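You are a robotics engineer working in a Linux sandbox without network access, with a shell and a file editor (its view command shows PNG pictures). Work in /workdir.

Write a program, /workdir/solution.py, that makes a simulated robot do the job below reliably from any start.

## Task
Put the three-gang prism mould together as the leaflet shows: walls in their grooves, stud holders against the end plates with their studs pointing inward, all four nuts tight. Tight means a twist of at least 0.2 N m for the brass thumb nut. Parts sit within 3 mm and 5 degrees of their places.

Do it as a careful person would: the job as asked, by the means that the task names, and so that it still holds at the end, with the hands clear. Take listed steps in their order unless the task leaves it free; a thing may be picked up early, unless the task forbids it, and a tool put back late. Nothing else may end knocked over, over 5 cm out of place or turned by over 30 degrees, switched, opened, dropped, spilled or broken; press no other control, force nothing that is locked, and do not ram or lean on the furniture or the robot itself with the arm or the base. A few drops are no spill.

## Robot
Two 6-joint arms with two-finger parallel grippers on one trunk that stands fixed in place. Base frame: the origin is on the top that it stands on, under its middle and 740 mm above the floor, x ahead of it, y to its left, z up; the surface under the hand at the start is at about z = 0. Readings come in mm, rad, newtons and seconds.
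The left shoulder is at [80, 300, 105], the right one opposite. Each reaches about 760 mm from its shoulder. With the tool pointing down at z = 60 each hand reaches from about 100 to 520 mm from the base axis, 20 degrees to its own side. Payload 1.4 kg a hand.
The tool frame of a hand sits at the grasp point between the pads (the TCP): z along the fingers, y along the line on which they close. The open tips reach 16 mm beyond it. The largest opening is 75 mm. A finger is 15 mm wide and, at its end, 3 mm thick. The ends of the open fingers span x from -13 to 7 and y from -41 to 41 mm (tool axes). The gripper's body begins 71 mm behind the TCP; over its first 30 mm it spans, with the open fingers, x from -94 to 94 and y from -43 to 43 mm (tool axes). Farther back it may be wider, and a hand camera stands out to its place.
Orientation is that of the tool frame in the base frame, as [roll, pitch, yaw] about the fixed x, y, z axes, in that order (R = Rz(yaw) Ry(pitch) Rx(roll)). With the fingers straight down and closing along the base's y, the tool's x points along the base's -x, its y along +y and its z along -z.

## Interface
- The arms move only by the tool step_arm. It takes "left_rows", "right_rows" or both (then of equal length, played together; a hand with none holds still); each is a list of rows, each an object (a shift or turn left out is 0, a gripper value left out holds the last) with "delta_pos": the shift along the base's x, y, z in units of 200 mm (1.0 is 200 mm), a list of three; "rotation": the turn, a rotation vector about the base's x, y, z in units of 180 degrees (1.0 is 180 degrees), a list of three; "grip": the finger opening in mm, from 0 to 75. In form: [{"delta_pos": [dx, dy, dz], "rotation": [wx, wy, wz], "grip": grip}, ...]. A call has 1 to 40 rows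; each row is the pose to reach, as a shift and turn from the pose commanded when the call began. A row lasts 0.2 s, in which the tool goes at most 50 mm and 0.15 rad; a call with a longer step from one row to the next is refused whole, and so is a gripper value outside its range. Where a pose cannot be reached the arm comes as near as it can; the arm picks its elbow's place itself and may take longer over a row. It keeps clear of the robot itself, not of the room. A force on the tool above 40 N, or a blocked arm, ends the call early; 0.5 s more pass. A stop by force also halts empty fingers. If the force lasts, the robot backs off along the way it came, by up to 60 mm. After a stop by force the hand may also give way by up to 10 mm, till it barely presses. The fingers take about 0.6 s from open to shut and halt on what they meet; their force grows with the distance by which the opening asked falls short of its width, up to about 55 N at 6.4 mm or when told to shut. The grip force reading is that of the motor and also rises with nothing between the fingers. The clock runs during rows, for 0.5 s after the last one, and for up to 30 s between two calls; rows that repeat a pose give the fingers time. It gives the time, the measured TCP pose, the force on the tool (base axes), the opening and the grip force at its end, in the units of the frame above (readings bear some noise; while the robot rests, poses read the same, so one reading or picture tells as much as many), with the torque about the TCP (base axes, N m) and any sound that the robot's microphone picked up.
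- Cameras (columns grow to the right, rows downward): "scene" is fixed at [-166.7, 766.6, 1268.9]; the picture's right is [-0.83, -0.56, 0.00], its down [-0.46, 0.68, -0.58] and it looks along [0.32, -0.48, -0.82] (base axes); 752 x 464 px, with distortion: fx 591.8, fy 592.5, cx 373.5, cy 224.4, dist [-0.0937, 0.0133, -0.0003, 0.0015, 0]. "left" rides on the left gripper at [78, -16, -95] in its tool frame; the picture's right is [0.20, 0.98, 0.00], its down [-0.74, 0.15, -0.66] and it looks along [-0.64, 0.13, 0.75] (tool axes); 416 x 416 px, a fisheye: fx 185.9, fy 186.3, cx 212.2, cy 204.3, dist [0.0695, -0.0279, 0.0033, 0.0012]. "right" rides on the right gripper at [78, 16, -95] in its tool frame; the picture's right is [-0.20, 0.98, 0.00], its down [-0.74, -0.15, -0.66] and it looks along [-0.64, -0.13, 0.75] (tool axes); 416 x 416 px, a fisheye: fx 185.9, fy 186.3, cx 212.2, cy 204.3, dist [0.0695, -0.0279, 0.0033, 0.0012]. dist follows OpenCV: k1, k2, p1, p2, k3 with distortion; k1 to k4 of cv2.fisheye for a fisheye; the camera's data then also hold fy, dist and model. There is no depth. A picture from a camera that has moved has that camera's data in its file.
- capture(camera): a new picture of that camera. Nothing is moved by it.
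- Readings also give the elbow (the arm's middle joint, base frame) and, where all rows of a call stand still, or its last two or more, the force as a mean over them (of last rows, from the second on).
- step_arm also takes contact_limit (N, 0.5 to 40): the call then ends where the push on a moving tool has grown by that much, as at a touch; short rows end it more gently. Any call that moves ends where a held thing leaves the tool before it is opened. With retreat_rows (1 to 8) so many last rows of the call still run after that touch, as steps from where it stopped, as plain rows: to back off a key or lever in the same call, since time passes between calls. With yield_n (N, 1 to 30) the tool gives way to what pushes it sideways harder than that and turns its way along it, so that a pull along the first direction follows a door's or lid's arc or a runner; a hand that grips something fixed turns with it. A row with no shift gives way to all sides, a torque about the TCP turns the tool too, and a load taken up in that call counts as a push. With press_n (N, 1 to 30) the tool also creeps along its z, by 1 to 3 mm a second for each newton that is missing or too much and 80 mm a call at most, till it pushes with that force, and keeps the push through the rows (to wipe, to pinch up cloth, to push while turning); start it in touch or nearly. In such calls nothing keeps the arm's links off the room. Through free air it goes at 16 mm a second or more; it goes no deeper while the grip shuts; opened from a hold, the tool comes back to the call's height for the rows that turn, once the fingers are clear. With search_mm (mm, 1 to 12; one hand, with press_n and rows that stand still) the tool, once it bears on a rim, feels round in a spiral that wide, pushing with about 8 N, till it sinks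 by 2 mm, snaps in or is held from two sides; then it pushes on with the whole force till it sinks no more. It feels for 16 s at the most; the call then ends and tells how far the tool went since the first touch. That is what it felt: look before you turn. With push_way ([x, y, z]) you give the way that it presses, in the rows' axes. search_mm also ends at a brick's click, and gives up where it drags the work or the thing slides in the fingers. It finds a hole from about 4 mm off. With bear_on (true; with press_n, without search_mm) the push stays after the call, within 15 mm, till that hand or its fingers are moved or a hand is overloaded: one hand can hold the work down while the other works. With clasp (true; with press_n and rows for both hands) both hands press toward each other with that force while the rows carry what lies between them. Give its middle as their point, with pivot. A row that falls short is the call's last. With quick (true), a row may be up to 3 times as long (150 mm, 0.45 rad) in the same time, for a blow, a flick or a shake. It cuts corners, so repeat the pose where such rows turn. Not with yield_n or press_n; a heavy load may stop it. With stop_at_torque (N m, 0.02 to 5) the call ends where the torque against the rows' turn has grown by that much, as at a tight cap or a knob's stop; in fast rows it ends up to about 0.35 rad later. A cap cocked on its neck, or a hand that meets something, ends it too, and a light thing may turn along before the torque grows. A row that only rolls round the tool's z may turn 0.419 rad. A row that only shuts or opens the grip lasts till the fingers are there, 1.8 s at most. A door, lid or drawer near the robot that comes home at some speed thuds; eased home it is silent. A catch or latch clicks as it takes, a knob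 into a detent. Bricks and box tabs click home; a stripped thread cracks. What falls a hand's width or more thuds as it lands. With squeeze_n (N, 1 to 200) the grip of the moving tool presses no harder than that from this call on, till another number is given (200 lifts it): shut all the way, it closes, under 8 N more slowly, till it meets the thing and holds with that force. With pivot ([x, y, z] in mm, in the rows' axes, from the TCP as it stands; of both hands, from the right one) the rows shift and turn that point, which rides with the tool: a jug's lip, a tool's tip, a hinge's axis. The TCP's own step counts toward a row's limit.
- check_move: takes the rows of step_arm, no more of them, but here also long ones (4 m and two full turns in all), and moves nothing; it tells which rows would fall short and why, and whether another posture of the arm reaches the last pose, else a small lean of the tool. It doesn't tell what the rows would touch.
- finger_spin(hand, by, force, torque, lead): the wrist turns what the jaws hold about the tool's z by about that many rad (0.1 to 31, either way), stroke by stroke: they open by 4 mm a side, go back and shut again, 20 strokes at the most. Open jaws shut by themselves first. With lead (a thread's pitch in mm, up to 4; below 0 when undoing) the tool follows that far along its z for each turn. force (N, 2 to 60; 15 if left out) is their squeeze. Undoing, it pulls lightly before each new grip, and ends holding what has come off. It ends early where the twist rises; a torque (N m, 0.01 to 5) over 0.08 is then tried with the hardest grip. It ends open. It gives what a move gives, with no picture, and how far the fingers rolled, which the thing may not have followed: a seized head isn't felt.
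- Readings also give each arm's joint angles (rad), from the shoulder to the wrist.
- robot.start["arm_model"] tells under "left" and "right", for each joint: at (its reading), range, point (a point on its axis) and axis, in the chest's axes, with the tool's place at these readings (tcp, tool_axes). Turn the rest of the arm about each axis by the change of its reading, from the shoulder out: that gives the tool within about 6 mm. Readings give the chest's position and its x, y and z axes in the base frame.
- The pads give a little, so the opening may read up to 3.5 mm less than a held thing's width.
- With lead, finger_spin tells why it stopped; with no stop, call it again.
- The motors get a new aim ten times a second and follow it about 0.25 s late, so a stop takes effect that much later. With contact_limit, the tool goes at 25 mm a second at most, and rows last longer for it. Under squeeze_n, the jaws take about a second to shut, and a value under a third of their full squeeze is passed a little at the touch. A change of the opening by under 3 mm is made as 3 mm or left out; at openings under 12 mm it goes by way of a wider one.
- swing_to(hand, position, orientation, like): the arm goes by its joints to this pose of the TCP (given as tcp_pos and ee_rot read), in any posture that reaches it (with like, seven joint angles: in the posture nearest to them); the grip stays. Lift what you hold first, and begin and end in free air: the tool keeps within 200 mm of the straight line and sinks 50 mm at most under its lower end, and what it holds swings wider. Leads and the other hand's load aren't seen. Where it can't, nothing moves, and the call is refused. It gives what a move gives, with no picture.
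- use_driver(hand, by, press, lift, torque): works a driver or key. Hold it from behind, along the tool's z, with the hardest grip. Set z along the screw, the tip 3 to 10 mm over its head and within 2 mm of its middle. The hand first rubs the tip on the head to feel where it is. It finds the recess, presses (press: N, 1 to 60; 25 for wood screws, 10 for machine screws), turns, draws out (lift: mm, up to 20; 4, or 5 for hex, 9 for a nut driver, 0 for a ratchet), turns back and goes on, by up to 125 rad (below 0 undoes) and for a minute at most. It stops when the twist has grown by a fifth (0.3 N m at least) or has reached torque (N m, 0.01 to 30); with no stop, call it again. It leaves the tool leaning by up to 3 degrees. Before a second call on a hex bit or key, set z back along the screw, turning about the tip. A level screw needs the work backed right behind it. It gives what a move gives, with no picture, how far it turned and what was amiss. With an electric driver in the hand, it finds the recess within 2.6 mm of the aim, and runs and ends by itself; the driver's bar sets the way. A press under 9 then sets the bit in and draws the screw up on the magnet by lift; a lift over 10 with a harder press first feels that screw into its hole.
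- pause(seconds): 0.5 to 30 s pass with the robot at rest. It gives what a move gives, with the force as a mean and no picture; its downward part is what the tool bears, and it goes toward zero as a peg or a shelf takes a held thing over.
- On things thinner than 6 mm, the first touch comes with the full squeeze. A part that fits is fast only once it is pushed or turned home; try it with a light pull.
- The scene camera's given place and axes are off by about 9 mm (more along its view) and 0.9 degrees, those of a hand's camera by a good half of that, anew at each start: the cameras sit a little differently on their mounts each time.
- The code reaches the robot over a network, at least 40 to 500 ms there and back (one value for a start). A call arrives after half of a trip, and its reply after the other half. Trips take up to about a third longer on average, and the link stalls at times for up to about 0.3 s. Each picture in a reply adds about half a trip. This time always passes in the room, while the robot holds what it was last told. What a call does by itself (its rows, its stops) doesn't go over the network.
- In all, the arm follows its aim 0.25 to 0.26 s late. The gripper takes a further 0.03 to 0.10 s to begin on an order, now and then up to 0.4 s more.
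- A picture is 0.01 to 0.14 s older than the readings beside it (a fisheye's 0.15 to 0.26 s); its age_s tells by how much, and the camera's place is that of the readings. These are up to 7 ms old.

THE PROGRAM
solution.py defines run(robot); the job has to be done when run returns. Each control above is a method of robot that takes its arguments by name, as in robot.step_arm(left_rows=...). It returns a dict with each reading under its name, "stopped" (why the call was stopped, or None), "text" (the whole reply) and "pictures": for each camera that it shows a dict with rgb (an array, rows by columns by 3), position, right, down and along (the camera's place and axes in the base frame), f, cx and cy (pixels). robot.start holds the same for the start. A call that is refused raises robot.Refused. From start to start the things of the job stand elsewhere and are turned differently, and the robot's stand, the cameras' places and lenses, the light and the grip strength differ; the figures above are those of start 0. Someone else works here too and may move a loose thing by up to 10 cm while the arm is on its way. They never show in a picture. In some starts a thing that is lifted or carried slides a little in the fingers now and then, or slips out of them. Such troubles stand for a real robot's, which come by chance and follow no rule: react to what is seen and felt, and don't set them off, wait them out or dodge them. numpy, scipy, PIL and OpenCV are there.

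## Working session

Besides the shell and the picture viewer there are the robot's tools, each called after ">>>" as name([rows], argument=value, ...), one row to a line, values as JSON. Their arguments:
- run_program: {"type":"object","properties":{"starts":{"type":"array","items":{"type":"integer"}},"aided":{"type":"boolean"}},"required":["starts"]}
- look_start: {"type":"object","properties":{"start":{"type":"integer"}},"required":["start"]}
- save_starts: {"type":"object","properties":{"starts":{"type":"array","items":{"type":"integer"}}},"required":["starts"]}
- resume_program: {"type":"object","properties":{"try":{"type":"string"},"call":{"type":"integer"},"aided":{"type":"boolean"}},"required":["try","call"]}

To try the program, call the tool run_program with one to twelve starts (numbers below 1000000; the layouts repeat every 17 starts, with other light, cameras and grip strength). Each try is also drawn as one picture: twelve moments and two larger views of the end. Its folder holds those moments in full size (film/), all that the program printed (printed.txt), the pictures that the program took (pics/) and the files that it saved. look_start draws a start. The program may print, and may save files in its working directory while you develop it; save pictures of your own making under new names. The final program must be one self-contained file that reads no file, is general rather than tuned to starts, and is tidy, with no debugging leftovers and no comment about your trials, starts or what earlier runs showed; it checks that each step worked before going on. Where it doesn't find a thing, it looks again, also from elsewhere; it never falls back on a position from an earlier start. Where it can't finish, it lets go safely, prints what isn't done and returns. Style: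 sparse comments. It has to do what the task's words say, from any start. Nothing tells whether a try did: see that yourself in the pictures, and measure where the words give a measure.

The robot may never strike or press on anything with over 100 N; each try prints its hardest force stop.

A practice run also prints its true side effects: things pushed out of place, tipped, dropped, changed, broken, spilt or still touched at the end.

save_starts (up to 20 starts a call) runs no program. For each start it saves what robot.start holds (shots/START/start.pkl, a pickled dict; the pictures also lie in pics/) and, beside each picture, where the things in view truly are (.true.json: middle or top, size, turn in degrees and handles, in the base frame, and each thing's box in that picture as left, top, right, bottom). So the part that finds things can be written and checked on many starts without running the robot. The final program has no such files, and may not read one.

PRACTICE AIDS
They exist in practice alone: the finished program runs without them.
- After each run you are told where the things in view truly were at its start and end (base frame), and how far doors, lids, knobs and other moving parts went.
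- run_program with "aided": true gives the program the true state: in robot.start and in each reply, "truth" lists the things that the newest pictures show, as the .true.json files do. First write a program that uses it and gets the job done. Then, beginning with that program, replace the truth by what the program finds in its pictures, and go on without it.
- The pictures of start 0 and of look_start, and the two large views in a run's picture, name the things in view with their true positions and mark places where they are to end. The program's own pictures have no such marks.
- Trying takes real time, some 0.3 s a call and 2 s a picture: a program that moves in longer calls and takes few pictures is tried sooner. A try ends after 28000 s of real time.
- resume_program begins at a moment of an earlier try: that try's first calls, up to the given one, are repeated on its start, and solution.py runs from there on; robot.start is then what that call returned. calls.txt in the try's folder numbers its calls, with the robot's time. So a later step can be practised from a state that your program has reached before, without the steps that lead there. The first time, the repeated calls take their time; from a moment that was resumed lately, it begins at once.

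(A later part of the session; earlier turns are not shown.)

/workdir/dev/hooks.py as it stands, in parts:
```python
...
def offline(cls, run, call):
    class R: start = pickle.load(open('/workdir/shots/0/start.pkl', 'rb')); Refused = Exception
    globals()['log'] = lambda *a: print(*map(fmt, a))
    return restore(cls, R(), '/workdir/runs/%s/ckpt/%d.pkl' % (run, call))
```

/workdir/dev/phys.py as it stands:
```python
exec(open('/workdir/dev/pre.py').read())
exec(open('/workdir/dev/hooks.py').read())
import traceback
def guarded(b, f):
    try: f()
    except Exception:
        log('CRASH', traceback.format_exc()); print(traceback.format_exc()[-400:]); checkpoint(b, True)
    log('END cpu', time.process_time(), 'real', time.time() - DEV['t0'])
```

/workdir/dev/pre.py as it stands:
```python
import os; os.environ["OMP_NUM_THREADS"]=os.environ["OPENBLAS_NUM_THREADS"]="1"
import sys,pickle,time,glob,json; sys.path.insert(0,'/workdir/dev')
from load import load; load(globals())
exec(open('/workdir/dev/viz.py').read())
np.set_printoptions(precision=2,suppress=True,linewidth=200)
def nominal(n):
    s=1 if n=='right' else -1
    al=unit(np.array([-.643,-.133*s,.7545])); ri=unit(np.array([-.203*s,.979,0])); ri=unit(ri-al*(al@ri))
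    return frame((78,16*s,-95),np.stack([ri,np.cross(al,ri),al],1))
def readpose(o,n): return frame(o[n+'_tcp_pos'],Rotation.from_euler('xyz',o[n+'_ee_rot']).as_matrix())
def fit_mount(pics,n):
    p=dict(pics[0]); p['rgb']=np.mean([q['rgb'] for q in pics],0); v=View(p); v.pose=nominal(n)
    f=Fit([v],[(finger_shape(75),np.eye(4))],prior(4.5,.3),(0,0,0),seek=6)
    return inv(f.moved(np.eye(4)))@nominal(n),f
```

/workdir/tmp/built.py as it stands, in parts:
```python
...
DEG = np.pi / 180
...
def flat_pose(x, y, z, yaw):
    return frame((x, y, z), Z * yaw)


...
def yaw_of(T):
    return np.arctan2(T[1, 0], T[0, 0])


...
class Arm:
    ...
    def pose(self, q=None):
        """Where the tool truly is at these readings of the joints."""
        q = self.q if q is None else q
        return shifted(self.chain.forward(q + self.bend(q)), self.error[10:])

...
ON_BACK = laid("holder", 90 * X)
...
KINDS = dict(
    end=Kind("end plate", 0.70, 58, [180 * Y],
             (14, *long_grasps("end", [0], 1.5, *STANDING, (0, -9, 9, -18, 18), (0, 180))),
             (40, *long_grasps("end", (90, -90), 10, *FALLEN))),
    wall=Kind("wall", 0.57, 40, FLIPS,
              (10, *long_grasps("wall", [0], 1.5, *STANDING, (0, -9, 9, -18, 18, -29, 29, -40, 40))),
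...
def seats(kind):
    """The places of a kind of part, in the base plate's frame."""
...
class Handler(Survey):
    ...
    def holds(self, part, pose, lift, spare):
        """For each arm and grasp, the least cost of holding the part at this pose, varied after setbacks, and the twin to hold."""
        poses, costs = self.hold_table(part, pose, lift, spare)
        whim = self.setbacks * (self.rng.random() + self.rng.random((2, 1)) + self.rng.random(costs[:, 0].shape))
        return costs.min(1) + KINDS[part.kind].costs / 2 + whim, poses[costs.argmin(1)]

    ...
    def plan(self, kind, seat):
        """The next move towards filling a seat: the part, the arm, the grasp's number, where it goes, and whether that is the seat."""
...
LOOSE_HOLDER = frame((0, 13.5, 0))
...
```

View /workdir/runs/061_start131/film.png

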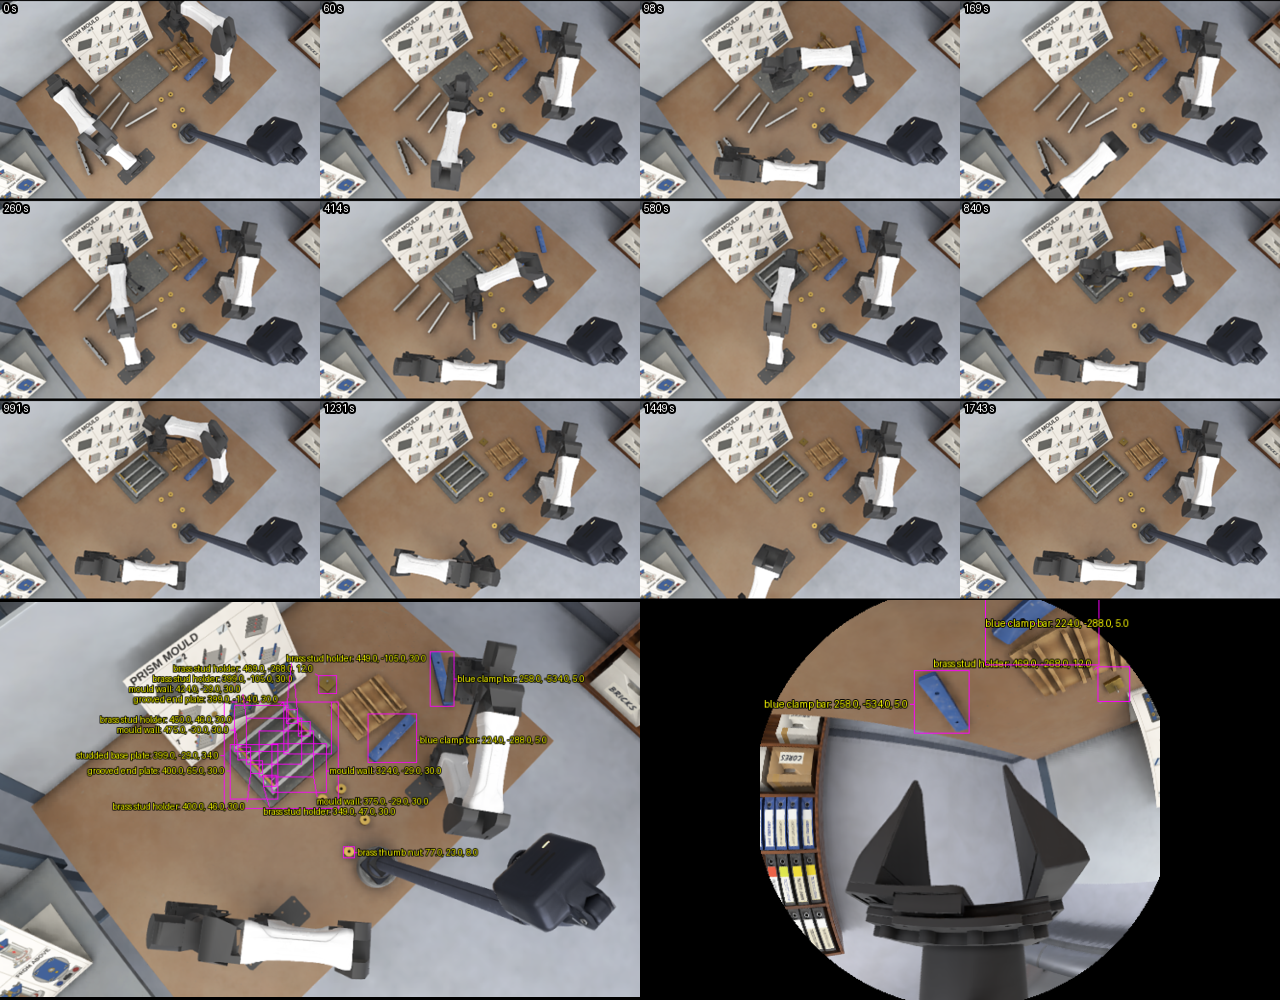

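```bash
cd /workdir; grep -n "dbg\|log(" solution.py; ls runs/061_start131/pics | grep png | wc -l; ls runs/061_start131/pics | grep png | tail -130 | tr '\n' ' '; ls runs/061_start131/film; cat tmp/cs.py; cat src/fa_survey.py
```

```text
446:        r, g, b = np.moveaxis(np.log(cv2.GaussianBlur(self.image(), (0, 0), 0.8) + 6), -1, 0)
718:    dark = cv2.morphologyEx(np.log(sample(view.image(), uv).mean(-1) + 6), cv2.MORPH_BLACKHAT, disc(19))
265
454_left.png 460_left.png 470_right.png 472_right.png 476_right.png 479_right.png 482_right.png 485_right.png 488_right.png 491_right.png 494_right.png 500_right.png 503_right.png 508_right.png 521_right.png 523_right.png 526_right.png 530_right.png 533_right.png 537_right.png 540_right.png 547_right.png 551_right.png 554_right.png 559_right.png 569_right.png 571_right.png 576_right.png 579_right.png 584_right.png 586_right.png 589_right.png 591_right.png 595_right.png 598_right.png 600_right.png 610_right.png 612_right.png 615_right.png 618_right.png 622_right.png 625_right.png 631_right.png 636_right.png 645_right.png 647_right.png 649_right.png 651_right.png 653_right.png 656_left.png 658_left.png 660_left.png 663_right.png 665_right.png 668_right.png 671_left.png 673_left.png 675_left.png 678_right.png 680_right.png 683_left.png 686_left.png 691_left.png 694_right.png 700_right.png 705_right.png 710_right.png 712_right.png 714_right.png 716_right.png 718_right.png 720_right.png 723_left.png 725_left.png 728_right.png 730_right.png 732_right.png 734_right.png 738_left.png 740_left.png 742_left.png 744_left.png 748_left.png 751_right.png 753_right.png 756_left.png 758_left.png 763_right.png 768_right.png 772_right.png 775_right.png 778_right.png 780_right.png 782_right.png 784_right.png 786_right.png 788_right.png 791_left.png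 793_left.png 795_left.png 798_left.png 800_left.png 803_right.png 805_right.png 807_right.png 810_left.png 812_left.png 814_left.png 816_left.png 818_left.png 821_right.png 823_right.png 825_right.png 828_right.png 830_right.png 832_right.png 835_left.png 837_left.png 839_left.png 842_right.png 844_right.png 846_right.png 849_left.png 852_right.png 854_right.png 857_left.png 860_left.png 862_left.png 866_left.png 869_right.png 00_0s.png
01_60s.png
02_98s.png
03_169s.png
04_260s.png
05_414s.png
06_580s.png
07_840s.png
08_991s.png
09_1231s.png
10_1449s.png
11_1743s.png
import cv2, numpy as np, glob, os, sys
rows = []
for spec in sys.argv[1:]:
    run, a, b = spec.split(':'); d = 'runs/' + run
    fs = sorted(glob.glob(d + '/pics/*.png'), key=lambda f: int(os.path.basename(f).split('_')[0]))
    fs = [f for f in fs if int(a) <= int(os.path.basename(f).split('_')[0]) <= int(b)]
    tiles = []
    for f in fs:
        im = cv2.resize(cv2.imread(f)[30:330, 60:360], (200, 200), interpolation=cv2.INTER_AREA)
        cv2.putText(im, run[-3:] + ' ' + os.path.basename(f)[:-4], (2, 12), 0, 0.45, (0, 255, 255), 1); tiles.append(im)
    tiles += [np.zeros((200, 200, 3), np.uint8)] * (-len(tiles) % 8)
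    rows += [np.hstack(tiles[i:i + 8]) for i in range(0, len(tiles), 8)]
cv2.imwrite('tmp/cs.png', np.vstack(rows)); print(len(rows))


# ---------------------------------------------------------------- finding the parts

class Survey(Bench):
    def put_leaflet(self, pose):
        """Notes the leaflet, and the partition that stands behind it."""
        self.leaflet = Part("leaflet", pose)
        self.parts = [p for p in self.parts if p.kind != "leaflet"] + [self.leaflet]
        self.fixtures[1:] = [(PARTITION, flat_pose(pose[0, 3], pose[1, 3], 0, yaw_of(pose)))]
        for arm in self.arms:
            arm.fence[2:] = self.fixtures[1:]

    def fold_up(self):
        """Draws both arms in and finds where their cameras sit."""
        for arm in self.arms:
            self.route(arm, np.r_[arm.q[0], arm.home[1:]])
            found = self.find_mount(arm)
            for pan in (0.5, -0.4, 1):
                if not found:
                    self.route(arm, arm.home * (pan, 1, 1, 1, 1, 1))
                    found = self.find_mount(arm)
            self.park(arm)
            if not found:
                raise Trouble("the %s hand's camera does not make out its fingers" % arm.name)

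    def spot_base(self, view):
        """The base plate's best fit to a view whose pitch is known only roughly: its merit, its pose as seen and as on the table."""
        eye, results = view.pose, [(0, None, None)]
        for pitch in range(-13, 9, 3):
            view.pose = turned(eye, eye[:3, 3], eye[:3, 0] * pitch * DEG)
            for _, T in Hunt(view, "base", lambda _: -12, self.rng).run(view.open, 1, (15, 0.02, 0.02))[:2]:
                fit = Fit([view], [(SHAPES["base"], T)], prior(8, 2), T[:3, 3])
                T = fit.moved(T)
                flat = turned(T, eye[:3, 3], np.cross(T[:3, 2], Z))
                merit = fit.merit * min(fit.seen / 60, 1) * ramp(abs(flat[2, 3]), 45, 20)
                results.append((merit, eye @ inv(view.pose) @ T, flat_pose(flat[0, 3], flat[1, 3], 0, yaw_of(flat))))
        view.pose = eye
        return max(results, key=lambda entry: entry[0])

    def glances(self):
        """Pictures from postures that are drawn in too far to meet anything, each with its arm and joint readings."""
        for pan in (-0.7, -1.3):
            for arm in self.arms:
                aside = self.rng.uniform(0, 0.5) * (self.setbacks > 0)
                self.route(arm, arm.home * (pan + aside, 1, 1, 1, 1, 1) - (0, 0, 0, 0.35 - aside / 2, 0, 0))
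            for arm in self.arms:
                yield arm, self.look(arm), arm.q

    def find_base(self):
        """Notes the base plate where two or more glances agree on it."""
        for arm in self.arms:
            arm.error = ERROR_MEAN.copy()
        found = [(*self.spot_base(view), arm, view, q) for arm, view, q in self.glances()]
        found = [entry for entry in found if entry[0] > 0.5]
        alike = lambda A, B: np.linalg.norm((A - B)[:2, 3]) < 75 and abs(A[:3, 0] @ B[:3, 0]) > 0.98
        log("base", [(round(f[0], 2), *f[2][:2, 3].round(), round(yaw_of(f[2]) / DEG)) for f in found])  # dbg
        found = max(([entry for entry in found if alike(entry[2], first[2])] for first in found),
                    key=lambda group: sum(entry[0] for entry in group), default=[])
        if len(found) < 2:
            raise Trouble("the base plate is not to be seen")
        flat = found[0][2]
        self.base = Part("base", flat @ frame(turn=Z * np.pi * (flat[1, 0] < 0)))
        self.parts, self.sightings, self.views = [self.base], [], []
        for _, seen, _, arm, view, q in found:
            seen = seen @ frame(turn=Z * np.pi * (seen[:3, 0] @ self.base.pose[:3, 0] < 0))
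            self.note_base(arm, q, view, inv(seen) @ view.pose @ inv(arm.mount), prior(4, 1) ** 2)

    def find_leaflet(self):
        """Gives the pose, in the base plate's frame, of the leaflet that stands behind it."""
        results = []
        for view in self.views:
            for _, T in Hunt(view, "leaflet", lambda _: 0, self.rng).run(view.open, count=5000)[:5]:
                ahead = flat_pose(T[0, 3], T[1, 3], 0, yaw_of(T)) @ frame((0, -215, 0))
                if np.linalg.norm((ahead - self.base.pose)[:3, 3]) < 200:
                    fits = [Fit([other], [(SHAPES["leaflet"], T)], prior((12, 12, 6), (1, 1, 2)), T[:3, 3]) for other in self.views]
                    merits = np.array([max(fit.merit, 0.01) for fit in fits])
                    results.append((merits.mean(), nudged(T, np.average([fit.nudge for fit in fits], 0, merits ** 3))))
        merit, T = max(results, key=lambda entry: entry[0], default=(0, None))
        log("leaflet", [(round(s, 2), *T[:3, 3].round()) for s, T in sorted(results, key=lambda e: -e[0])])  # dbg
        if merit < 0.25:
            raise Trouble("the leaflet is not to be seen")
        return inv(self.base.pose) @ T

    def get_bearings(self):
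        """Finds the base plate and the leaflet, and calibrates both arms on the plate."""
        self.find_base()
        leaflet, rough = self.find_leaflet(), len(self.views)
        self.put_leaflet(self.base.pose @ leaflet)
        for arm in self.arms:
            self.unseen = [slab(50), (SHAPES["leaflet"].boxes + [[(-25, 0, 0), (25, 25, 25)]], self.leaflet.pose)]
            self.calibrate(arm)
            self.put_leaflet(self.base.pose @ leaflet)
        del self.sightings[:rough], self.views[:rough]
        self.adjust()
        self.put_leaflet(self.base.pose @ leaflet)

    # ------------------------------------------------------------ where to look

    def find_edges(self, views):
        """Notes the bench top's frame and how far it reaches to the sides and the front, from where the views show its colour."""
        grid = np.array([(x, y, 0.0) for x in range(-840, 841, 12) for y in range(-560, 441, 12)])
        middle = self.fixtures[1][1] @ frame((0, -300, 0))
        votes, weights = np.full(len(grid), 0.001), np.full(len(grid), 0.005)
        for view in views:
            P = apply(inv(view.pose) @ middle, grid)
            uv = view.project(P)
            weight = view.shows(uv, view.open) * (P[:, 2] > 0) * (300 / np.linalg.norm(P, axis=1)) ** 4
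            votes += weight * (1 - 2 * np.maximum(sample(view.colour("steel"), uv), sample(view.colour("blue"), uv)))
            weights += weight
        options = []
        for yaw in np.arange(-12, 13) * DEG:
            x, y, _ = (grid @ rot(Z * yaw)).T
            sums = [np.bincount((out[band] / 12).astype(int), (votes / weights)[band]).cumsum() for out, band in (
                (-x, (x < 0) & (abs(y) < 320)), (x, (x > 0) & (abs(y) < 320)), (-y, (y < 0) & (abs(x) < 480)))]
            step = sum(np.take(s, s.argmax() + np.array([-3, 0, 3]), mode="clip") @ (-1, 2, -1) for s in sums)
            options.append((step, yaw, [12 * s.argmax() + 12 for s in sums]))
        _, yaw, (left, right, front) = max(options)
        self.top = middle @ frame(turn=Z * yaw), np.array([(-max(left, 450), -max(front, 360)), (max(right, 450), 370)])
        log("bench", yaw / DEG, left, right, front)  # dbg

    def on_bench(self, points, margin=0):
        local, (low, high) = apply(inv(self.top[0]), points)[..., :2], self.top[1]
        return ((local > low + margin) & (local < high - margin)).all(-1)

    def table(self):
        """Points over the bench top that nothing fixed covers."""
        points = np.array([(x, y, 20.0) for x in range(-140, 900, 40) for y in range(-760, 761, 40)])
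        points = points[self.on_bench(points, 20)]
        return points[clearance(points[:, None], np.zeros(1), self.fixtures + [(self.leaflet.shape.boxes, self.leaflet.pose)], False) > 15]

    def covered(self, view, eyes, points, mask):
        """How well a camera like the view's, at each of these poses, shows each point within a mask."""
        P = (points - eyes[:, None, :3, 3]) @ eyes[:, :3, :3]
        distance = np.linalg.norm(P, axis=-1)
        steep = (eyes[:, None, 2, 3] - points[:, 2]) / distance
        return (view.shows(view.project(P), mask) * ramp(distance, 520, 340) * ramp(steep, 0.45, 0.7)
                * ramp(P[..., 2] / distance, 0.42, 0.68))

    def shown(self, view, points, *skip):
        return self.covered(view, view.pose[None], points, view.open)[0] * ~hidden(points, view.pose[:3, 3], self.scenery(*skip))

    def best_views(self, kind, T, views, count=3):
        points = apply(T, corners_of(kind))
        worth = [self.shown(v, points, self.leaflet).mean() / np.linalg.norm(v.pose[:3, 3] - T[:3, 3]) for v in views]
        return [views[i] for i in np.argsort(worth)[::-1][:count] if worth[i] >= 0.3 * max(worth)]

    def explore(self, points, views, least):
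        """Adds the picture that does most to show each of these points twice with its surroundings, if one is worth taking."""
        inner = lambda mask: cv2.erode(mask, cv2.getStructuringElement(cv2.MORPH_ELLIPSE, (31, 31)))
        shown = [self.covered(view, view.pose[None], points, inner(view.open))[0] for view in views]
        wanted = np.clip(1 - 0.65 * sum(shown, np.zeros(len(points))), 0, 1)
        options = []
        for arm in [arm for arm in self.arms if arm.part] or self.arms:
            mine = wanted * (np.linalg.norm(points - arm.chain.point[0], axis=1) < 850)
            for target in points[self.rng.choice(len(points), 10, p=mine / mine.sum())] if mine.sum() > 0.1 else []:
                postures, tools = self.viewpoints(arm, target, (230, 430), 80)
                if len(postures):
                    gain = np.minimum(0.65 * self.covered(arm.view, tools @ arm.mount, points, inner(arm.view.clear)), wanted).sum(1)
                    gain *= (0.75 if arm.parked else 1) / (1 + 0.1 * np.abs(postures - arm.q).max(1))
                    options.append((gain.max(), arm, postures[gain.argmax()]))
        for gain, arm, posture in sorted(options, key=lambda entry: -entry[0])[:5]:
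            if gain > least and self.visit(arm, [posture]) is not None:
                views.append(self.look(arm))
                log("explore", gain, wanted.sum())  # dbg
                show("survey", views[-1])  # dbg
                return True
        return False

    # ------------------------------------------------------------ what the pictures show

    def floor(self, places):
        """The height of what lies under these places: the table, the rack or the mould."""
        height = np.zeros(len(places))
        for part in self.mould() + [p for p in self.parts if p.kind == "rack"]:
            size = part.shape.boxes[0, 1]
            inside = (np.abs(apply(inv(part.pose), np.c_[places, height])[:, :2]) < size[:2]).all(1)
            height[inside] = np.maximum(height[inside], part.pose[2, 3] + size[2])
        return height

    def fresh(self, view, kind, loose):
        """The pixels that show the bench, less those that known things of this kind's colour take up."""
        h, w = view.mask.shape
        eye, grid = view.pose[:3, 3], np.stack(np.meshgrid(np.arange(2, w, 4), np.arange(2, h, 4)), -1)
        rays = view.rays(grid.reshape(-1, 2)) @ view.pose[:3, :3].T
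        ground = eye + rays * (-eye[2] / np.minimum(rays[:, 2:], -0.01))
        free = self.on_bench(ground, -20) & (rays[:, 2] < -0.3)
        known = [p for p in self.parts if p is self.leaflet or COLOURS[p.kind] == COLOURS[kind] and not (loose and p is self.base)]
        for boxes, T in self.fixtures[:1] + [(p.shape.boxes, p.pose) for p in known]:
            free[free] = ~blocked(apply(inv(T), ground[free]), apply(inv(T), eye), boxes + [[-4] * 3, [4] * 3])
        return view.open * cv2.resize(free.reshape(grid.shape[:2]).astype(np.uint8), (w, h), interpolation=cv2.INTER_NEAREST)

    def rested(self, kind, T, within=6):
        """The pose near this one in which the part rests on what is under it, and level if it is so within these degrees."""
        middle, R = apply(T, middle_of(kind)), T[:3, :3]
        ups = [R @ rot(-X * rest * DEG) @ up for rest in RESTS[kind] for up in (Z, -Z)] + [R @ X, -R @ X]
        up = max(ups + [unit(Z - R[:, 2] * R[2, 2])] * (kind == "nut"), key=lambda up: up[2])
        if up[2] > np.cos(within * DEG):
            R = rot(unit(np.cross(up, Z)) * np.arccos(min(up[2], 1))) @ R
        points = (part_balls(kind, 0)[:, :3] - middle_of(kind)) @ R.T
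        floors = np.zeros(len(points)) if kind == "rack" else self.floor(middle[:2] + points[:, :2])
        heights = np.r_[np.unique(floors) - points[:, 2].min(), (floors - points[:, 2]).max()]
        middle[2] = heights[np.argmin(np.abs(heights - middle[2]))]
        return frame(middle, R) @ frame(-middle_of(kind))

    def weigh(self, kind, T, views, others, lean=1.0):
        """How well the views bear out a part near this pose, how much of it they show, and its pose."""
        shape, centre = SHAPES[kind], apply(T, middle_of(kind))
        spread = prior((5, 5, 3.5), (lean, lean, max(lean, 250 / np.ptp(shape.boxes[..., 0]))))
        rows = []
        for view in views:
            fit = Fit([view], [(shape, T)], spread, centre, others, seek=2)
            pose = fit.moved(T)
            merit = fit.merit * ramp(share(view, COLOURS[kind], tinted(kind, pose), others), 0.1, 0.6)
            if kind == "holder":
                stud = apply(pose, np.linspace((0, 8, 19.5), (0, 16, 19.5), 6))
                merit *= ramp(share(view, "steel", stud, others + [(BARE_HOLDER, pose)], 0.3), -0.6, 0.4)
            if fit.seen > 10:
                rows.append((merit, fit.seen, fit.nudge))
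        if not rows:
            return 0.0, 0.0, T
        merit, seen, nudges = map(np.array, zip(*rows))
        nudge = np.average(nudges, 0, seen * np.maximum(merit, 0.01) ** 3)
        result = merit @ seen / seen.sum(), seen.sum(), nudged(frame(centre), nudge) @ frame(-centre) @ T
        if lean > 1 and result[0] > 0.4:
            level = self.rested(kind, result[2], 50)
            if np.linalg.norm(gap(level, result[2])[3:]) > 6 * DEG:
                return max(result, self.weigh(kind, level, views, others), key=lambda entry: entry[0])
        return result

    def overlaps(self, kind, T):
        things = [(p.shape.boxes, p.pose) for p in self.parts if p.kind not in ("rack", "base") or kind == "rack"]
        core = np.c_[middle_of(kind) + 0.6 * (part_balls(kind, 0)[:, :3] - middle_of(kind)), part_balls(kind, 0)[:, 3]]
        return room_for(core, T[None], things + self.fixtures[:1], False)[0] < -1

    def missing(self, *kinds):
        return sum(COUNTS[kind] - sum(p.kind == kind for p in self.parts) for kind in kinds or KINDS)

    def candidates(self, views, kinds, loose):
        """Unlike poses, the likeliest first, in which these views may show the missing parts."""
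        pool, kept = [], []
        for view, kind in product(views, [kind for kind in kinds if self.missing(kind)]):
            hunt, fresh = Hunt(view, kind, (lambda _: 0) if kind == "rack" else self.floor, self.rng), self.fresh(view, kind, loose)
            found = hunt.run(fresh, 3, (6, 0.1, 0.25), 5000) if loose else hunt.run(fresh)
            pool += [(score, kind, T) for score, T in found if score > 0.35]
        for _, kind, T in sorted(pool, key=lambda entry: -entry[0]):
            marks = np.r_[apply(T, middle_of(kind)), 30 * np.abs(T[:3, :2]).ravel()]
            if not any(k == kind and np.abs(marks - m).max() < 5 for k, m in kept):
                kept.append((kind, marks))
                if self.missing(kind) and not self.overlaps(kind, T):
                    yield kind, T

    def find_rack(self, views):
        results = [self.weigh(kind, T, self.best_views(kind, T, views), self.scenery())
                   for kind, T in islice(self.candidates(views, ["rack"], False), 8)]
        merit, _, T = max(results, key=lambda entry: entry[0], default=(0, 0, None))
        log("rack", sorted(round(r[0], 2) for r in results))  # dbg
        if merit > 0.3:
            self.parts.append(Part("rack", self.rested("rack", T)))

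    def detect(self, views, loose=False, fresh=0):
        """Adds the missing parts that these views, or the last so many, show, the plainest first; loose ones may lie in any way."""
        doubtful = []
        for kind, T in islice(self.candidates(views[-fresh:], KINDS, loose), 20 if fresh else 80):
            shown, lean = self.best_views(kind, T, views), 4.0 if loose or kind == "holder" else 1.0
            results = [self.weigh(k, pose, shown, self.scenery(), lean) + (k,) for k, pose in rivals(kind, T)]
            merit, seen, T, kind = max(results, key=lambda entry: entry[0])
            merit = merit * ramp(seen, 15, 25 if kind in ("nut", "holder") else 70) - 0.2 * (apply(T, middle_of(kind))[2] > PLATE + HEIGHT)
            if merit > 0.7:
                self.admit(kind, T)
            elif merit > 0.55 and all(np.linalg.norm(T[:3, 3] - place) > 30 for place in self.ghosts):
                doubtful.append((min(merit, self.weigh(kind, self.rested(kind, T), shown, self.scenery(), lean)[0]), kind, T))
            log("weighed", kind, [round(r[0], 2) for r in results], seen, T[:3, 3].round(), round(yaw_of(T) / DEG), T[2, :3]) if merit > 0.55 else 0  # dbg
        for merit, kind, T in sorted(doubtful, key=lambda entry: -entry[0]):
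            if merit > 0.55:
                self.admit(kind, T)

    def admit(self, kind, T):
        """Adds a part at the resting pose near this one, if it can be there."""
        pose = self.rested(kind, T)
        middle = apply(pose, middle_of(kind))
        beside = room_for(part_balls(kind, 0), pose[None], [(self.leaflet.shape.boxes, self.leaflet.pose)], False)[0]
        on_plate = (np.abs(apply(inv(self.base.pose), middle)[:2]) < (145, 120)).all()
        expected = COLOURS[kind] != "steel" or not on_plate or any(np.linalg.norm(hint - middle) < 150 for hint in self.hints)
        possible = self.on_bench(middle, 12) and beside > 3 and abs(pose[2, 3] - T[2, 3]) < 12
        if expected and possible and self.missing(kind) and not self.overlaps(kind, pose):
            self.parts.append(Part(kind, pose))
            log("found", kind, pose[:3, 3].round())  # dbg

    def survey(self, views):
        """Looks all over the bench for the rack and the parts."""
        self.unseen = [slab(50)]
        for _ in range(20):
            self.find_edges(self.views + views)
            if not self.explore(self.table(), views, 3.5):
                break
        if self.missing("rack"):
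            self.find_rack(views)
        self.detect(views)
        self.detect(views, True)
        self.search()

    def search(self):
        """Looks for missing parts, first where they were last known to be."""
        table = self.table()
        areas = [table[np.linalg.norm((table - hint)[:, :2], axis=1) < radius] for radius in (90, 180) for hint in self.hints]
        self.unseen, taken = [slab(80)], []
        for points in areas + [table]:
            views = []
            while self.missing() and len(points) and len(views) < 20 and self.explore(points, views, 0.006 * len(points) + 0.7):
                taken.append(views[-1])
                if self.missing("rack") and self.missing("holder"):
                    self.find_rack(taken)
                self.detect(taken, fresh=1)
                self.detect(taken, True, fresh=1)
        self.unseen, self.hints = [], []

    def examine(self, nut):
        """Finds by close looks from three sides which way up a nut lies."""
        centre, views, sights = apply(nut.pose, NUT_BODY), [], [Z]
        for arm in sorted(self.arms, key=lambda arm: np.linalg.norm(centre - arm.chain.point[0])):
            while len(views) < 3:
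                postures, tools = self.viewpoints(arm, centre, (145, 195), 4000)
                eyes = (tools @ arm.mount)[:, :3, 3]
                cover = np.mean([hidden(eyes, point, self.scenery(nut)) for point in centre + 9 * np.vstack([X, Y, -X, -Y])], 0)
                rays = unit(eyes - centre)
                order = np.argsort((rays @ np.array(sights).T).max(1) + cover + 2 * np.maximum(0.7 - rays[:, 2], 0))
                taken = self.visit(arm, postures[order])
                if taken is None:
                    break
                views.append(self.look(arm))
                sights.append(rays[order[taken]])
                show("examine", views[-1], centre=centre)  # dbg
        turns = np.array([rot(Z * yaw) @ rot(X * tilt) for tilt in np.linspace(0, np.pi, 21)
                          for yaw in np.linspace(0, 2 * np.pi, 1 + int(40 * np.sin(tilt)), endpoint=False)])
        rows = sum((nut_likeness(view, centre, turns) for view in views), np.zeros((len(turns), 4)))
        best = rows[:, 0].argmax()
        T = frame(centre + rows[best, 1:] / 2, turns[best]) @ frame(-NUT_BODY)
        scores = rows[:, 0]  # dbg
        merit, _, T = self.weigh("nut", self.rested("nut", T, 14), views, self.scenery(nut))
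        log("EXAMINED", scores.max() / 3, [round(scores[k].max() / 3, 3) for k in (turns[:, 2, 2] > 0.7, abs(turns[:, 2, 2]) < 0.2, turns[:, 2, 2] < -0.7)], turns[scores.argmax()][:, 2], merit, apply(T, NUT_BODY), T[:3, 2], np.array(sights)[1:, 2])  # dbg
        nut.pose, nut.doubtful = self.rested("nut", T), False
        if merit < 0.45:
            self.lose(nut)

    def lose(self, part):
        log("LOST", part.kind, part.pose[:3, 3])  # dbg
        self.parts.remove(part)
        self.hints.append(part.pose[:3, 3])
        if not part.handled:
            self.ghosts.append(part.pose[:3, 3])

    def review(self, view, place, target=None):
        """Brings the loose things round a place up to date from a view; False if one is gone or is not as it was taken to be."""
        same = True
        loose = [p for p in self.parts if p.kind in COUNTS and p.seat is None and all(p is not arm.part for arm in self.arms)]
        for part in sorted(loose, key=lambda p: (p is target, p.kind != "rack")):
            away = clearance(place[None, None], np.zeros(1) + 150, [(part.shape.boxes, part.pose)], False)[0] + 150
            shown = self.shown(view, apply(part.pose, corners_of(part.kind) * (0.9, 0.9, 1)), part).mean()
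            if part is not target and (away > 160 or shown < 0.35):
                continue
            lean = 4.0 if part.kind == "holder" else 1.0 if abs(part.pose[2, 2]) > 0.999 else 3.0
            looks = [(k, T) for k, T in rivals(part.kind, part.pose) if k == part.kind][:2 if part is target else 1]
            results = [self.weigh(k, T, [view], self.scenery(part), lean) for k, T in looks]
            flipped = len(results) > 1 and results[1][0] > results[0][0] + 0.06
            merit, _, T = results[int(flipped)]
            show("review " + part.kind, view, parts=[(part.shape, T)]) if part is target and merit < 0.6 else 0  # dbg
            log("review", part.kind, part is target, shown, [round(r[0], 2) for r in results], results[0][1], gap(part.pose, T)[:3])  # dbg
            if merit > (0.35 if part.kind == "rack" else 0.45) and (away < 100 or part is target):
                part.pose, same = self.rested(part.kind, T), same and not flipped
            elif part is target or merit < 0.15 and shown > 0.6 and part.kind != "rack":
                self.lose(part)
                same = False
        return same
```

```bash
cd /workdir; python3 tmp/cs.py 061_start131:547:760; grep -nE "^(5[2-9][0-9]|6[0-4][0-9]) " runs/061_start131/calls.txt | awk '{printf "%s:%s:%s ", $1,$2,substr($4,1,4)}' | cut -c1-3500; cat runs/061_start131/pics/600_right.json | head -30
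```

```text
9
520:520:986.4:capt 521:521:988.4:step 522:522:989.5:step 523:523:990.7:step 524:524:990.9:capt 525:525:992.7:step 526:526:994.6:step 527:527:994.9:capt 528:528:997.2:step 529:529:998.2:swin 530:530:999.4:step 531:531:1004.2:step 532:532:1004.4:capt 533:533:1007.6:step 534:534:1007.8:capt 535:535:1012.7:step 536:536:1017.5:step 537:537:1017.7:capt 538:538:1020.0:step 539:539:1020.2:capt 540:540:1022.2:step 541:541:1023.4:step 542:542:1024.5:step 543:543:1024.8:capt 544:544:1026.3:step 545:545:1028.3:step 546:546:1028.5:capt 547:547:1031.5:step 548:548:1031.8:capt 549:549:1033.8:step 550:550:1035.0:step 551:551:1037.5:step 552:552:1038.4:swin 553:553:1039.6:step 554:554:1041.3:step 555:555:1042.8:step 556:556:1049.2:step 557:557:1049.5:capt 558:558:1051.6:step 559:559:1051.8:capt 560:560:1053.8:step 561:561:1054.9:step 562:562:1055.2:capt 563:563:1056.7:step 564:564:1058.9:step 565:565:1059.1:capt 566:566:1061.2:step 567:567:1066.8:step 568:568:1067.9:step 569:569:1068.2:capt 570:570:1070.2:step 571:571:1071.4:step 572:572:1071.6:capt 573:573:1073.8:step 574:574:1075.0:step 575:575:1079.6:step 576:576:1087.7:step 577:577:1088.7:swin 578:578:1089.0:capt 579:579:1090.4:step 580:580:1092.6:step 581:581:1094.4:step 582:582:1095.8:step 583:583:1096.0:capt 584:584:1098.4:step 585:585:1099.6:step 586:586:1101.6:step 587:587:1108.2:step 588:588:1109.3:step 589:589:1111.5:step 590:590:1116.5:step 591:591:1116.7:capt 592:592:1119.7:step 593:593:1120.0:capt 594:594:1122.8:step 595:595:1123.0:capt 596:596:1126.1:step 597:597:1126.3:capt 598:598:1132.2:step 599:599:1132.4:capt 600:600:1136.3:step 601:601:1139.3:step 602:602:1139.5:capt 603:603:1142.9:step 604:604:1143.2:capt 605:605:1151.0:step 606:606:1151.3:capt 607:607:1157.1:step 608:608:1160.7:step 609:609:1160.9:capt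 610:610:1164.1:step 611:611:1164.3:capt 612:612:1168.1:step 613:613:1168.3:capt 614:614:1171.9:step 615:615:1175.1:step 616:616:1175.3:capt 617:617:1180.7:step 618:618:1180.9:capt 619:619:1187.4:step 620:620:1187.6:capt 621:621:1195.8:step 622:622:1201.6:step 623:623:1201.9:capt 624:624:1204.5:step 625:625:1204.8:capt 626:626:1210.5:step 627:627:1215.8:step 628:628:1216.0:capt 629:629:1225.3:step 630:630:1228.8:step 631:631:1229.1:capt 632:632:1231.4:step 633:633:1236.7:step 634:634:1239.6:step 635:635:1239.8:capt 636:636:1244.1:step 637:637:1251.9:step 638:638:1252.1:capt 639:639:1272.3:step 640:640:1274.4:step 641:641:1280.5:step 642:642:1283.0:step 643:643:1284.8:step 644:644:1285.0:capt 645:645:1288.3:step 646:646:1289.9:step 647:647:1294.0:step 648:648:1295.2:step 649:649:1295.4:capt 
{"position": [294.4, -249.0, 149.6], "right": [-0.9345, -0.3362, 0.1166], "down": [-0.1518, 0.6728, 0.724], "along": [-0.3219, 0.6589, -0.6799], "f": 185.9, "cx": 212.2, "cy": 204.3, "fy": 186.3, "dist": [0.0695, -0.0279, 0.0033, 0.0012], "model": "fisheye", "age_s": 0.225}
```

View /workdir/tmp/cs.png

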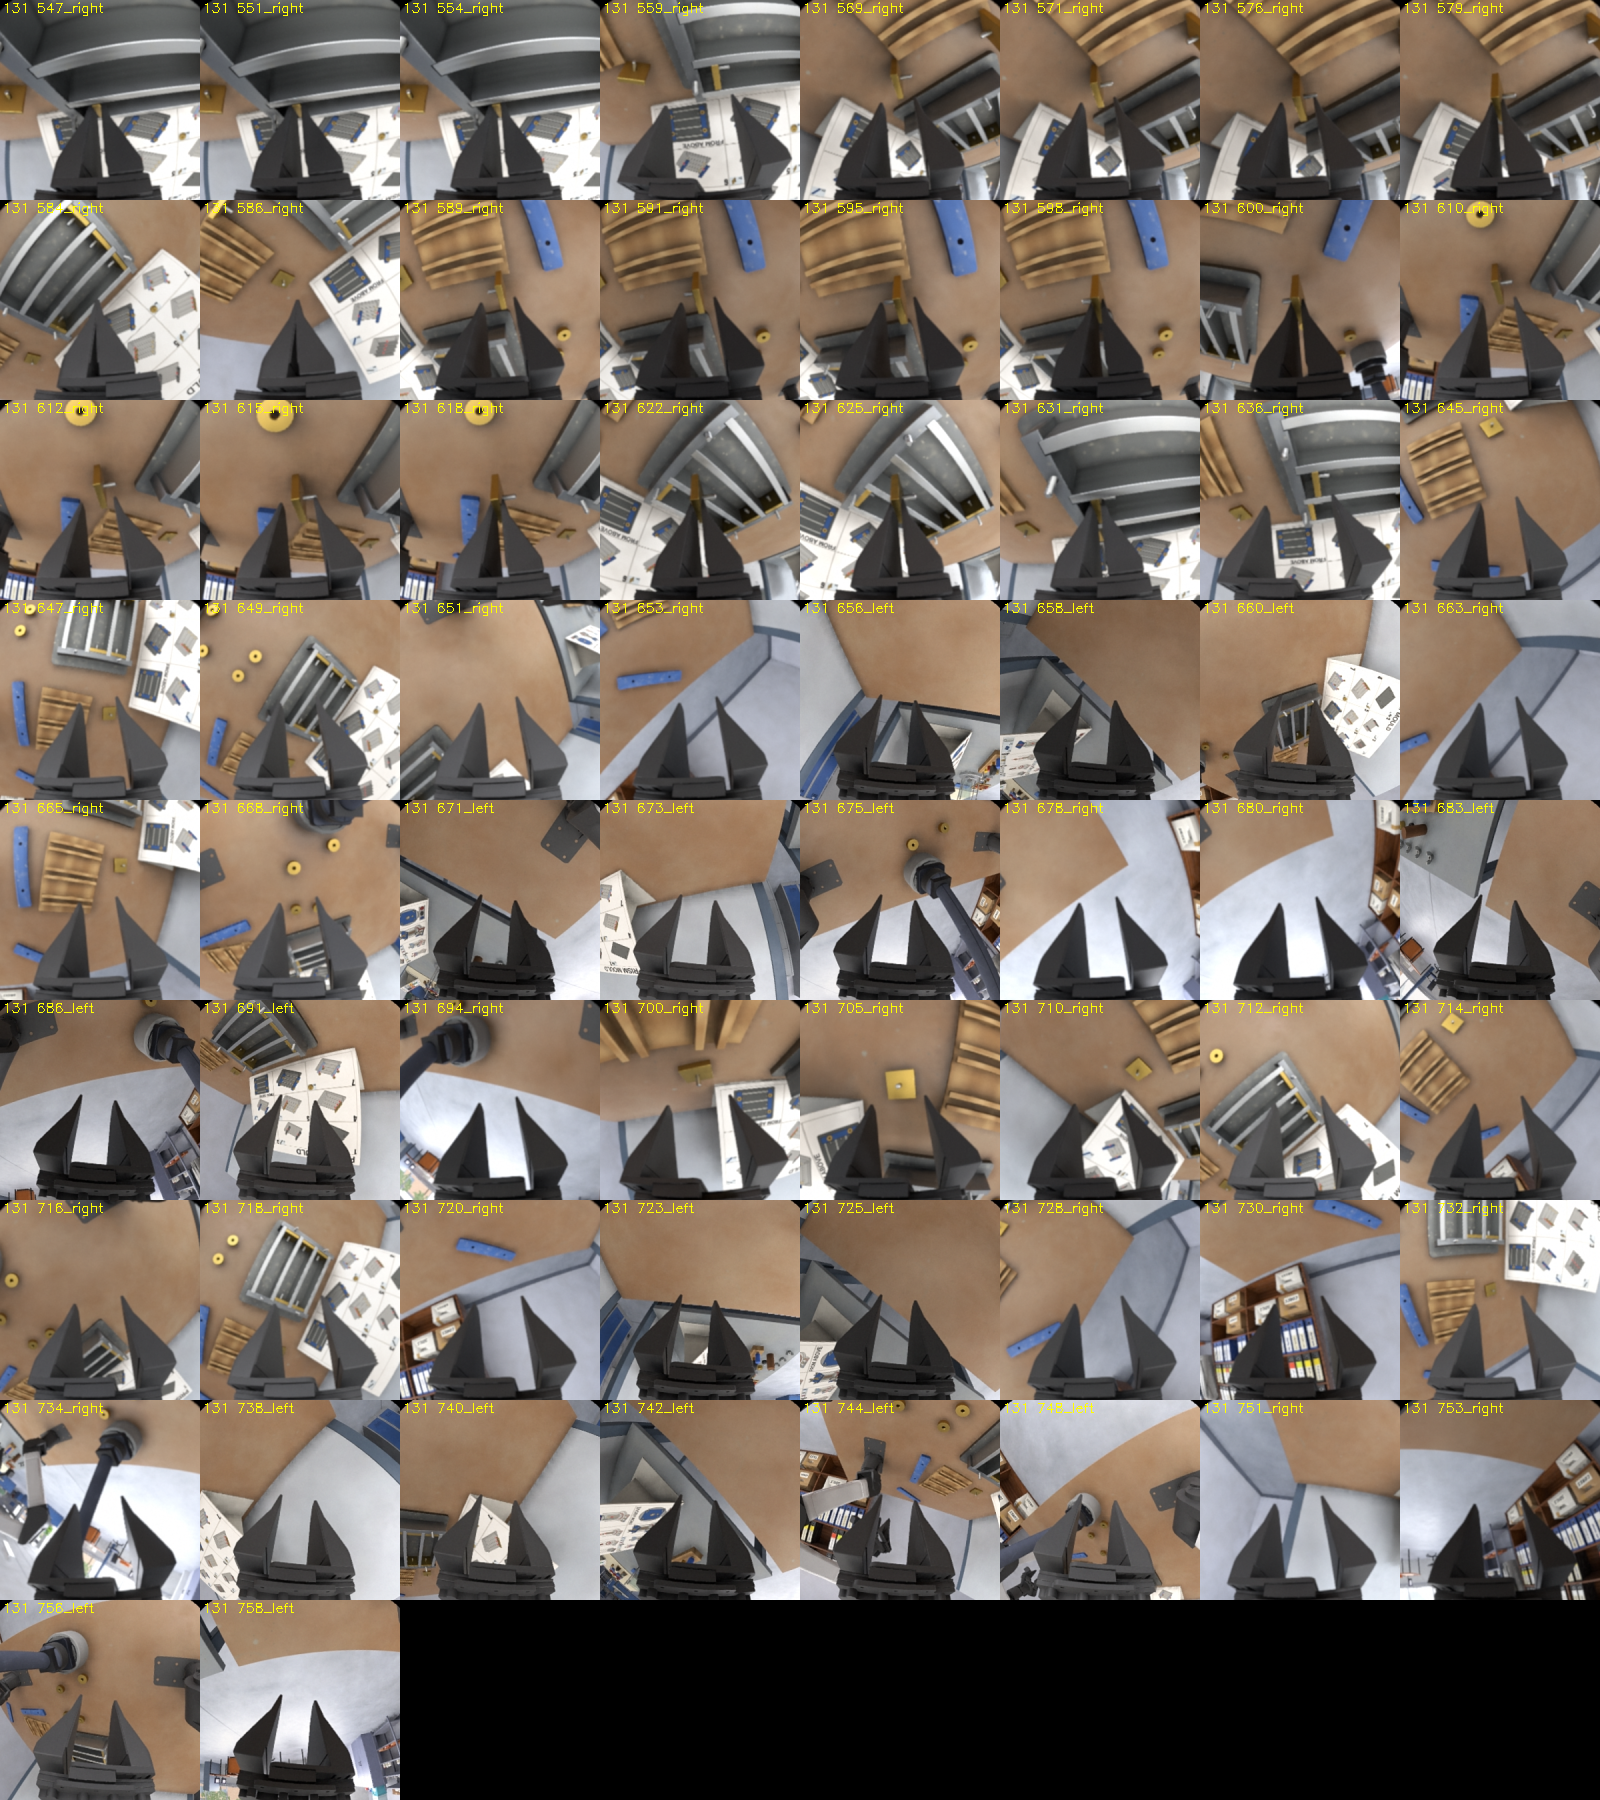

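```bash
cd /workdir; cat > tmp/x4.py <<'EOF'
import sys
exec(open('/workdir/dev/phys.py').read())
b = offline(Job, '058_start114', 277)
print([(p.kind, p.pose[:3,3].round(), round(yaw_of(p.pose)/DEG)) for p in b.parts if p.seat is None])
hs=[p for p in b.parts if p.kind=='holder']
for p,s in zip(hs[1:], seats('holder')): p.seat=s; p.pose=b.base.pose@s; p.fast=True
h=hs[0]; seat=seats('holder')[5]@LOOSE_HOLDER
K=KINDS['holder']
off = b.base.pose[:3,3]-(399,-29,0); print(off)
for dx,dy,yaw in [(0,0,5),(0,0,0),(0,0,10),(3,0,5),(-3,0,5),(0,3,5),(0,-3,5),(6,0,5),(-6,0,5)]:
    h.pose = flat_pose(469+off[0]+dx,-268+off[1]+dy,0,yaw*DEG)@ON_BACK
    here,starts=b.holds(h,h.pose,45,8)
    fin=np.flatnonzero(np.isfinite(here[1]))
    print(dx,dy,yaw,'finite',[(int(g),int(K.widths[g]),round(here[1,g],1)) for g in fin])
    m=b.plan('holder',seat)
EOF
python3 tmp/x4.py; python3 tmp/cs.py 061_start131:440:547
```

```text
[('base', array([409., -26.,   0.]), 91), ('leaflet', array([614., -23., 132.]), -89), ('rack', array([ 355., -301.,    0.]), -6), ('nut', array([234., -17.,   0.]), 147), ('nut', array([86., 19.,  0.]), -42), ('nut', array([221., -74.,   0.]), 115), ('nut', array([119., -65.,   0.]), -58), ('holder', array([ 312., -194.,    4.]), -94), ('holder', array([ 443., -204.,    0.]), 60), ('bar', array([ 274., -534.,    0.]), -34), ('bar', array([ 237., -289.,    0.]), -86), ('holder', array([ 312., -358.,    8.]), 175), ('holder', array([ 428., -366.,    3.]), -2), ('holder', array([ 319., -298.,    8.]), 175), ('holder', array([ 389., -306.,    8.]), -5)]
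[10.06  3.39  0.  ]
0 0 5 finite [(19, 6, 3.8), (20, 6, 3.7), (21, 6, 4.1), (22, 6, 4.1), (23, 6, 4.6), (24, 6, 5.2), (27, 6, 4.0), (28, 6, 3.8), (29, 6, 4.4), (30, 6, 4.4), (31, 6, 5.2), (139, 39, 8.5)]
0 0 0 finite [(19, 6, 3.8), (20, 6, 3.7), (21, 6, 4.0), (22, 6, 4.0), (23, 6, 4.2), (24, 6, 4.4), (27, 6, 4.0), (28, 6, 3.8), (29, 6, 4.3), (30, 6, 4.3), (31, 6, 4.4), (32, 6, 4.7), (135, 39, 6.7), (138, 39, 7.1), (139, 39, 7.5)]
PLAN holder 13.50 right [ 479.06 -245.11    4.  ] [-0.   -0.81 -0.59] [ 260. -120.    0.] False [ inf 13.5]
0 0 10 finite [(19, 6, 3.8), (20, 6, 3.7), (21, 6, 4.0), (22, 6, 4.0), (23, 6, 4.2), (24, 6, 4.5), (27, 6, 4.0), (28, 6, 3.8), (29, 6, 4.3), (30, 6, 4.3), (31, 6, 4.4), (32, 6, 4.8)]
3 0 5 finite [(19, 6, 3.8), (20, 6, 3.7), (21, 6, 4.1), (22, 6, 4.1), (23, 6, 4.8), (24, 6, 5.4), (27, 6, 4.0), (28, 6, 3.8), (29, 6, 4.5), (30, 6, 4.5), (31, 6, 5.4)]
-3 0 5 finite [(19, 6, 3.8), (20, 6, 3.7), (21, 6, 4.0), (22, 6, 4.0), (23, 6, 4.5), (24, 6, 5.0), (27, 6, 4.0), (28, 6, 3.8), (29, 6, 4.3), (30, 6, 4.3), (31, 6, 5.0), (32, 6, 5.9), (139, 39, 8.3)]
0 3 5 finite [(19, 6, 3.8), (20, 6, 3.7), (21, 6, 4.1), (22, 6, 4.1), (23, 6, 4.6), (24, 6, 5.1), (27, 6, 4.0), (28, 6, 3.8), (29, 6, 4.4), (30, 6, 4.4), (31, 6, 5.1), (139, 39, 8.4)]
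0 -3 5 finite [(19, 6, 3.8), (20, 6, 3.7), (21, 6, 4.1), (22, 6, 4.1), (23, 6, 4.6), (24, 6, 5.1), (27, 6, 4.0), (28, 6, 3.8), (29, 6, 4.4), (30, 6, 4.4), (31, 6, 5.0), (139, 39, 8.7)]
6 0 5 finite [(19, 6, 3.8), (20, 6, 3.7), (21, 6, 4.2), (22, 6, 4.2), (23, 6, 4.9), (27, 6, 4.0), (28, 6, 3.8), (29, 6, 4.6), (30, 6, 4.6)]
-6 0 5 finite [(19, 6, 3.8), (20, 6, 3.7), (21, 6, 4.0), (22, 6, 4.0), (23, 6, 4.5), (24, 6, 4.9), (27, 6, 4.0), (28, 6, 3.8), (29, 6, 4.2), (30, 6, 4.2), (31, 6, 4.9), (32, 6, 5.5), (139, 39, 8.1)]
4
```

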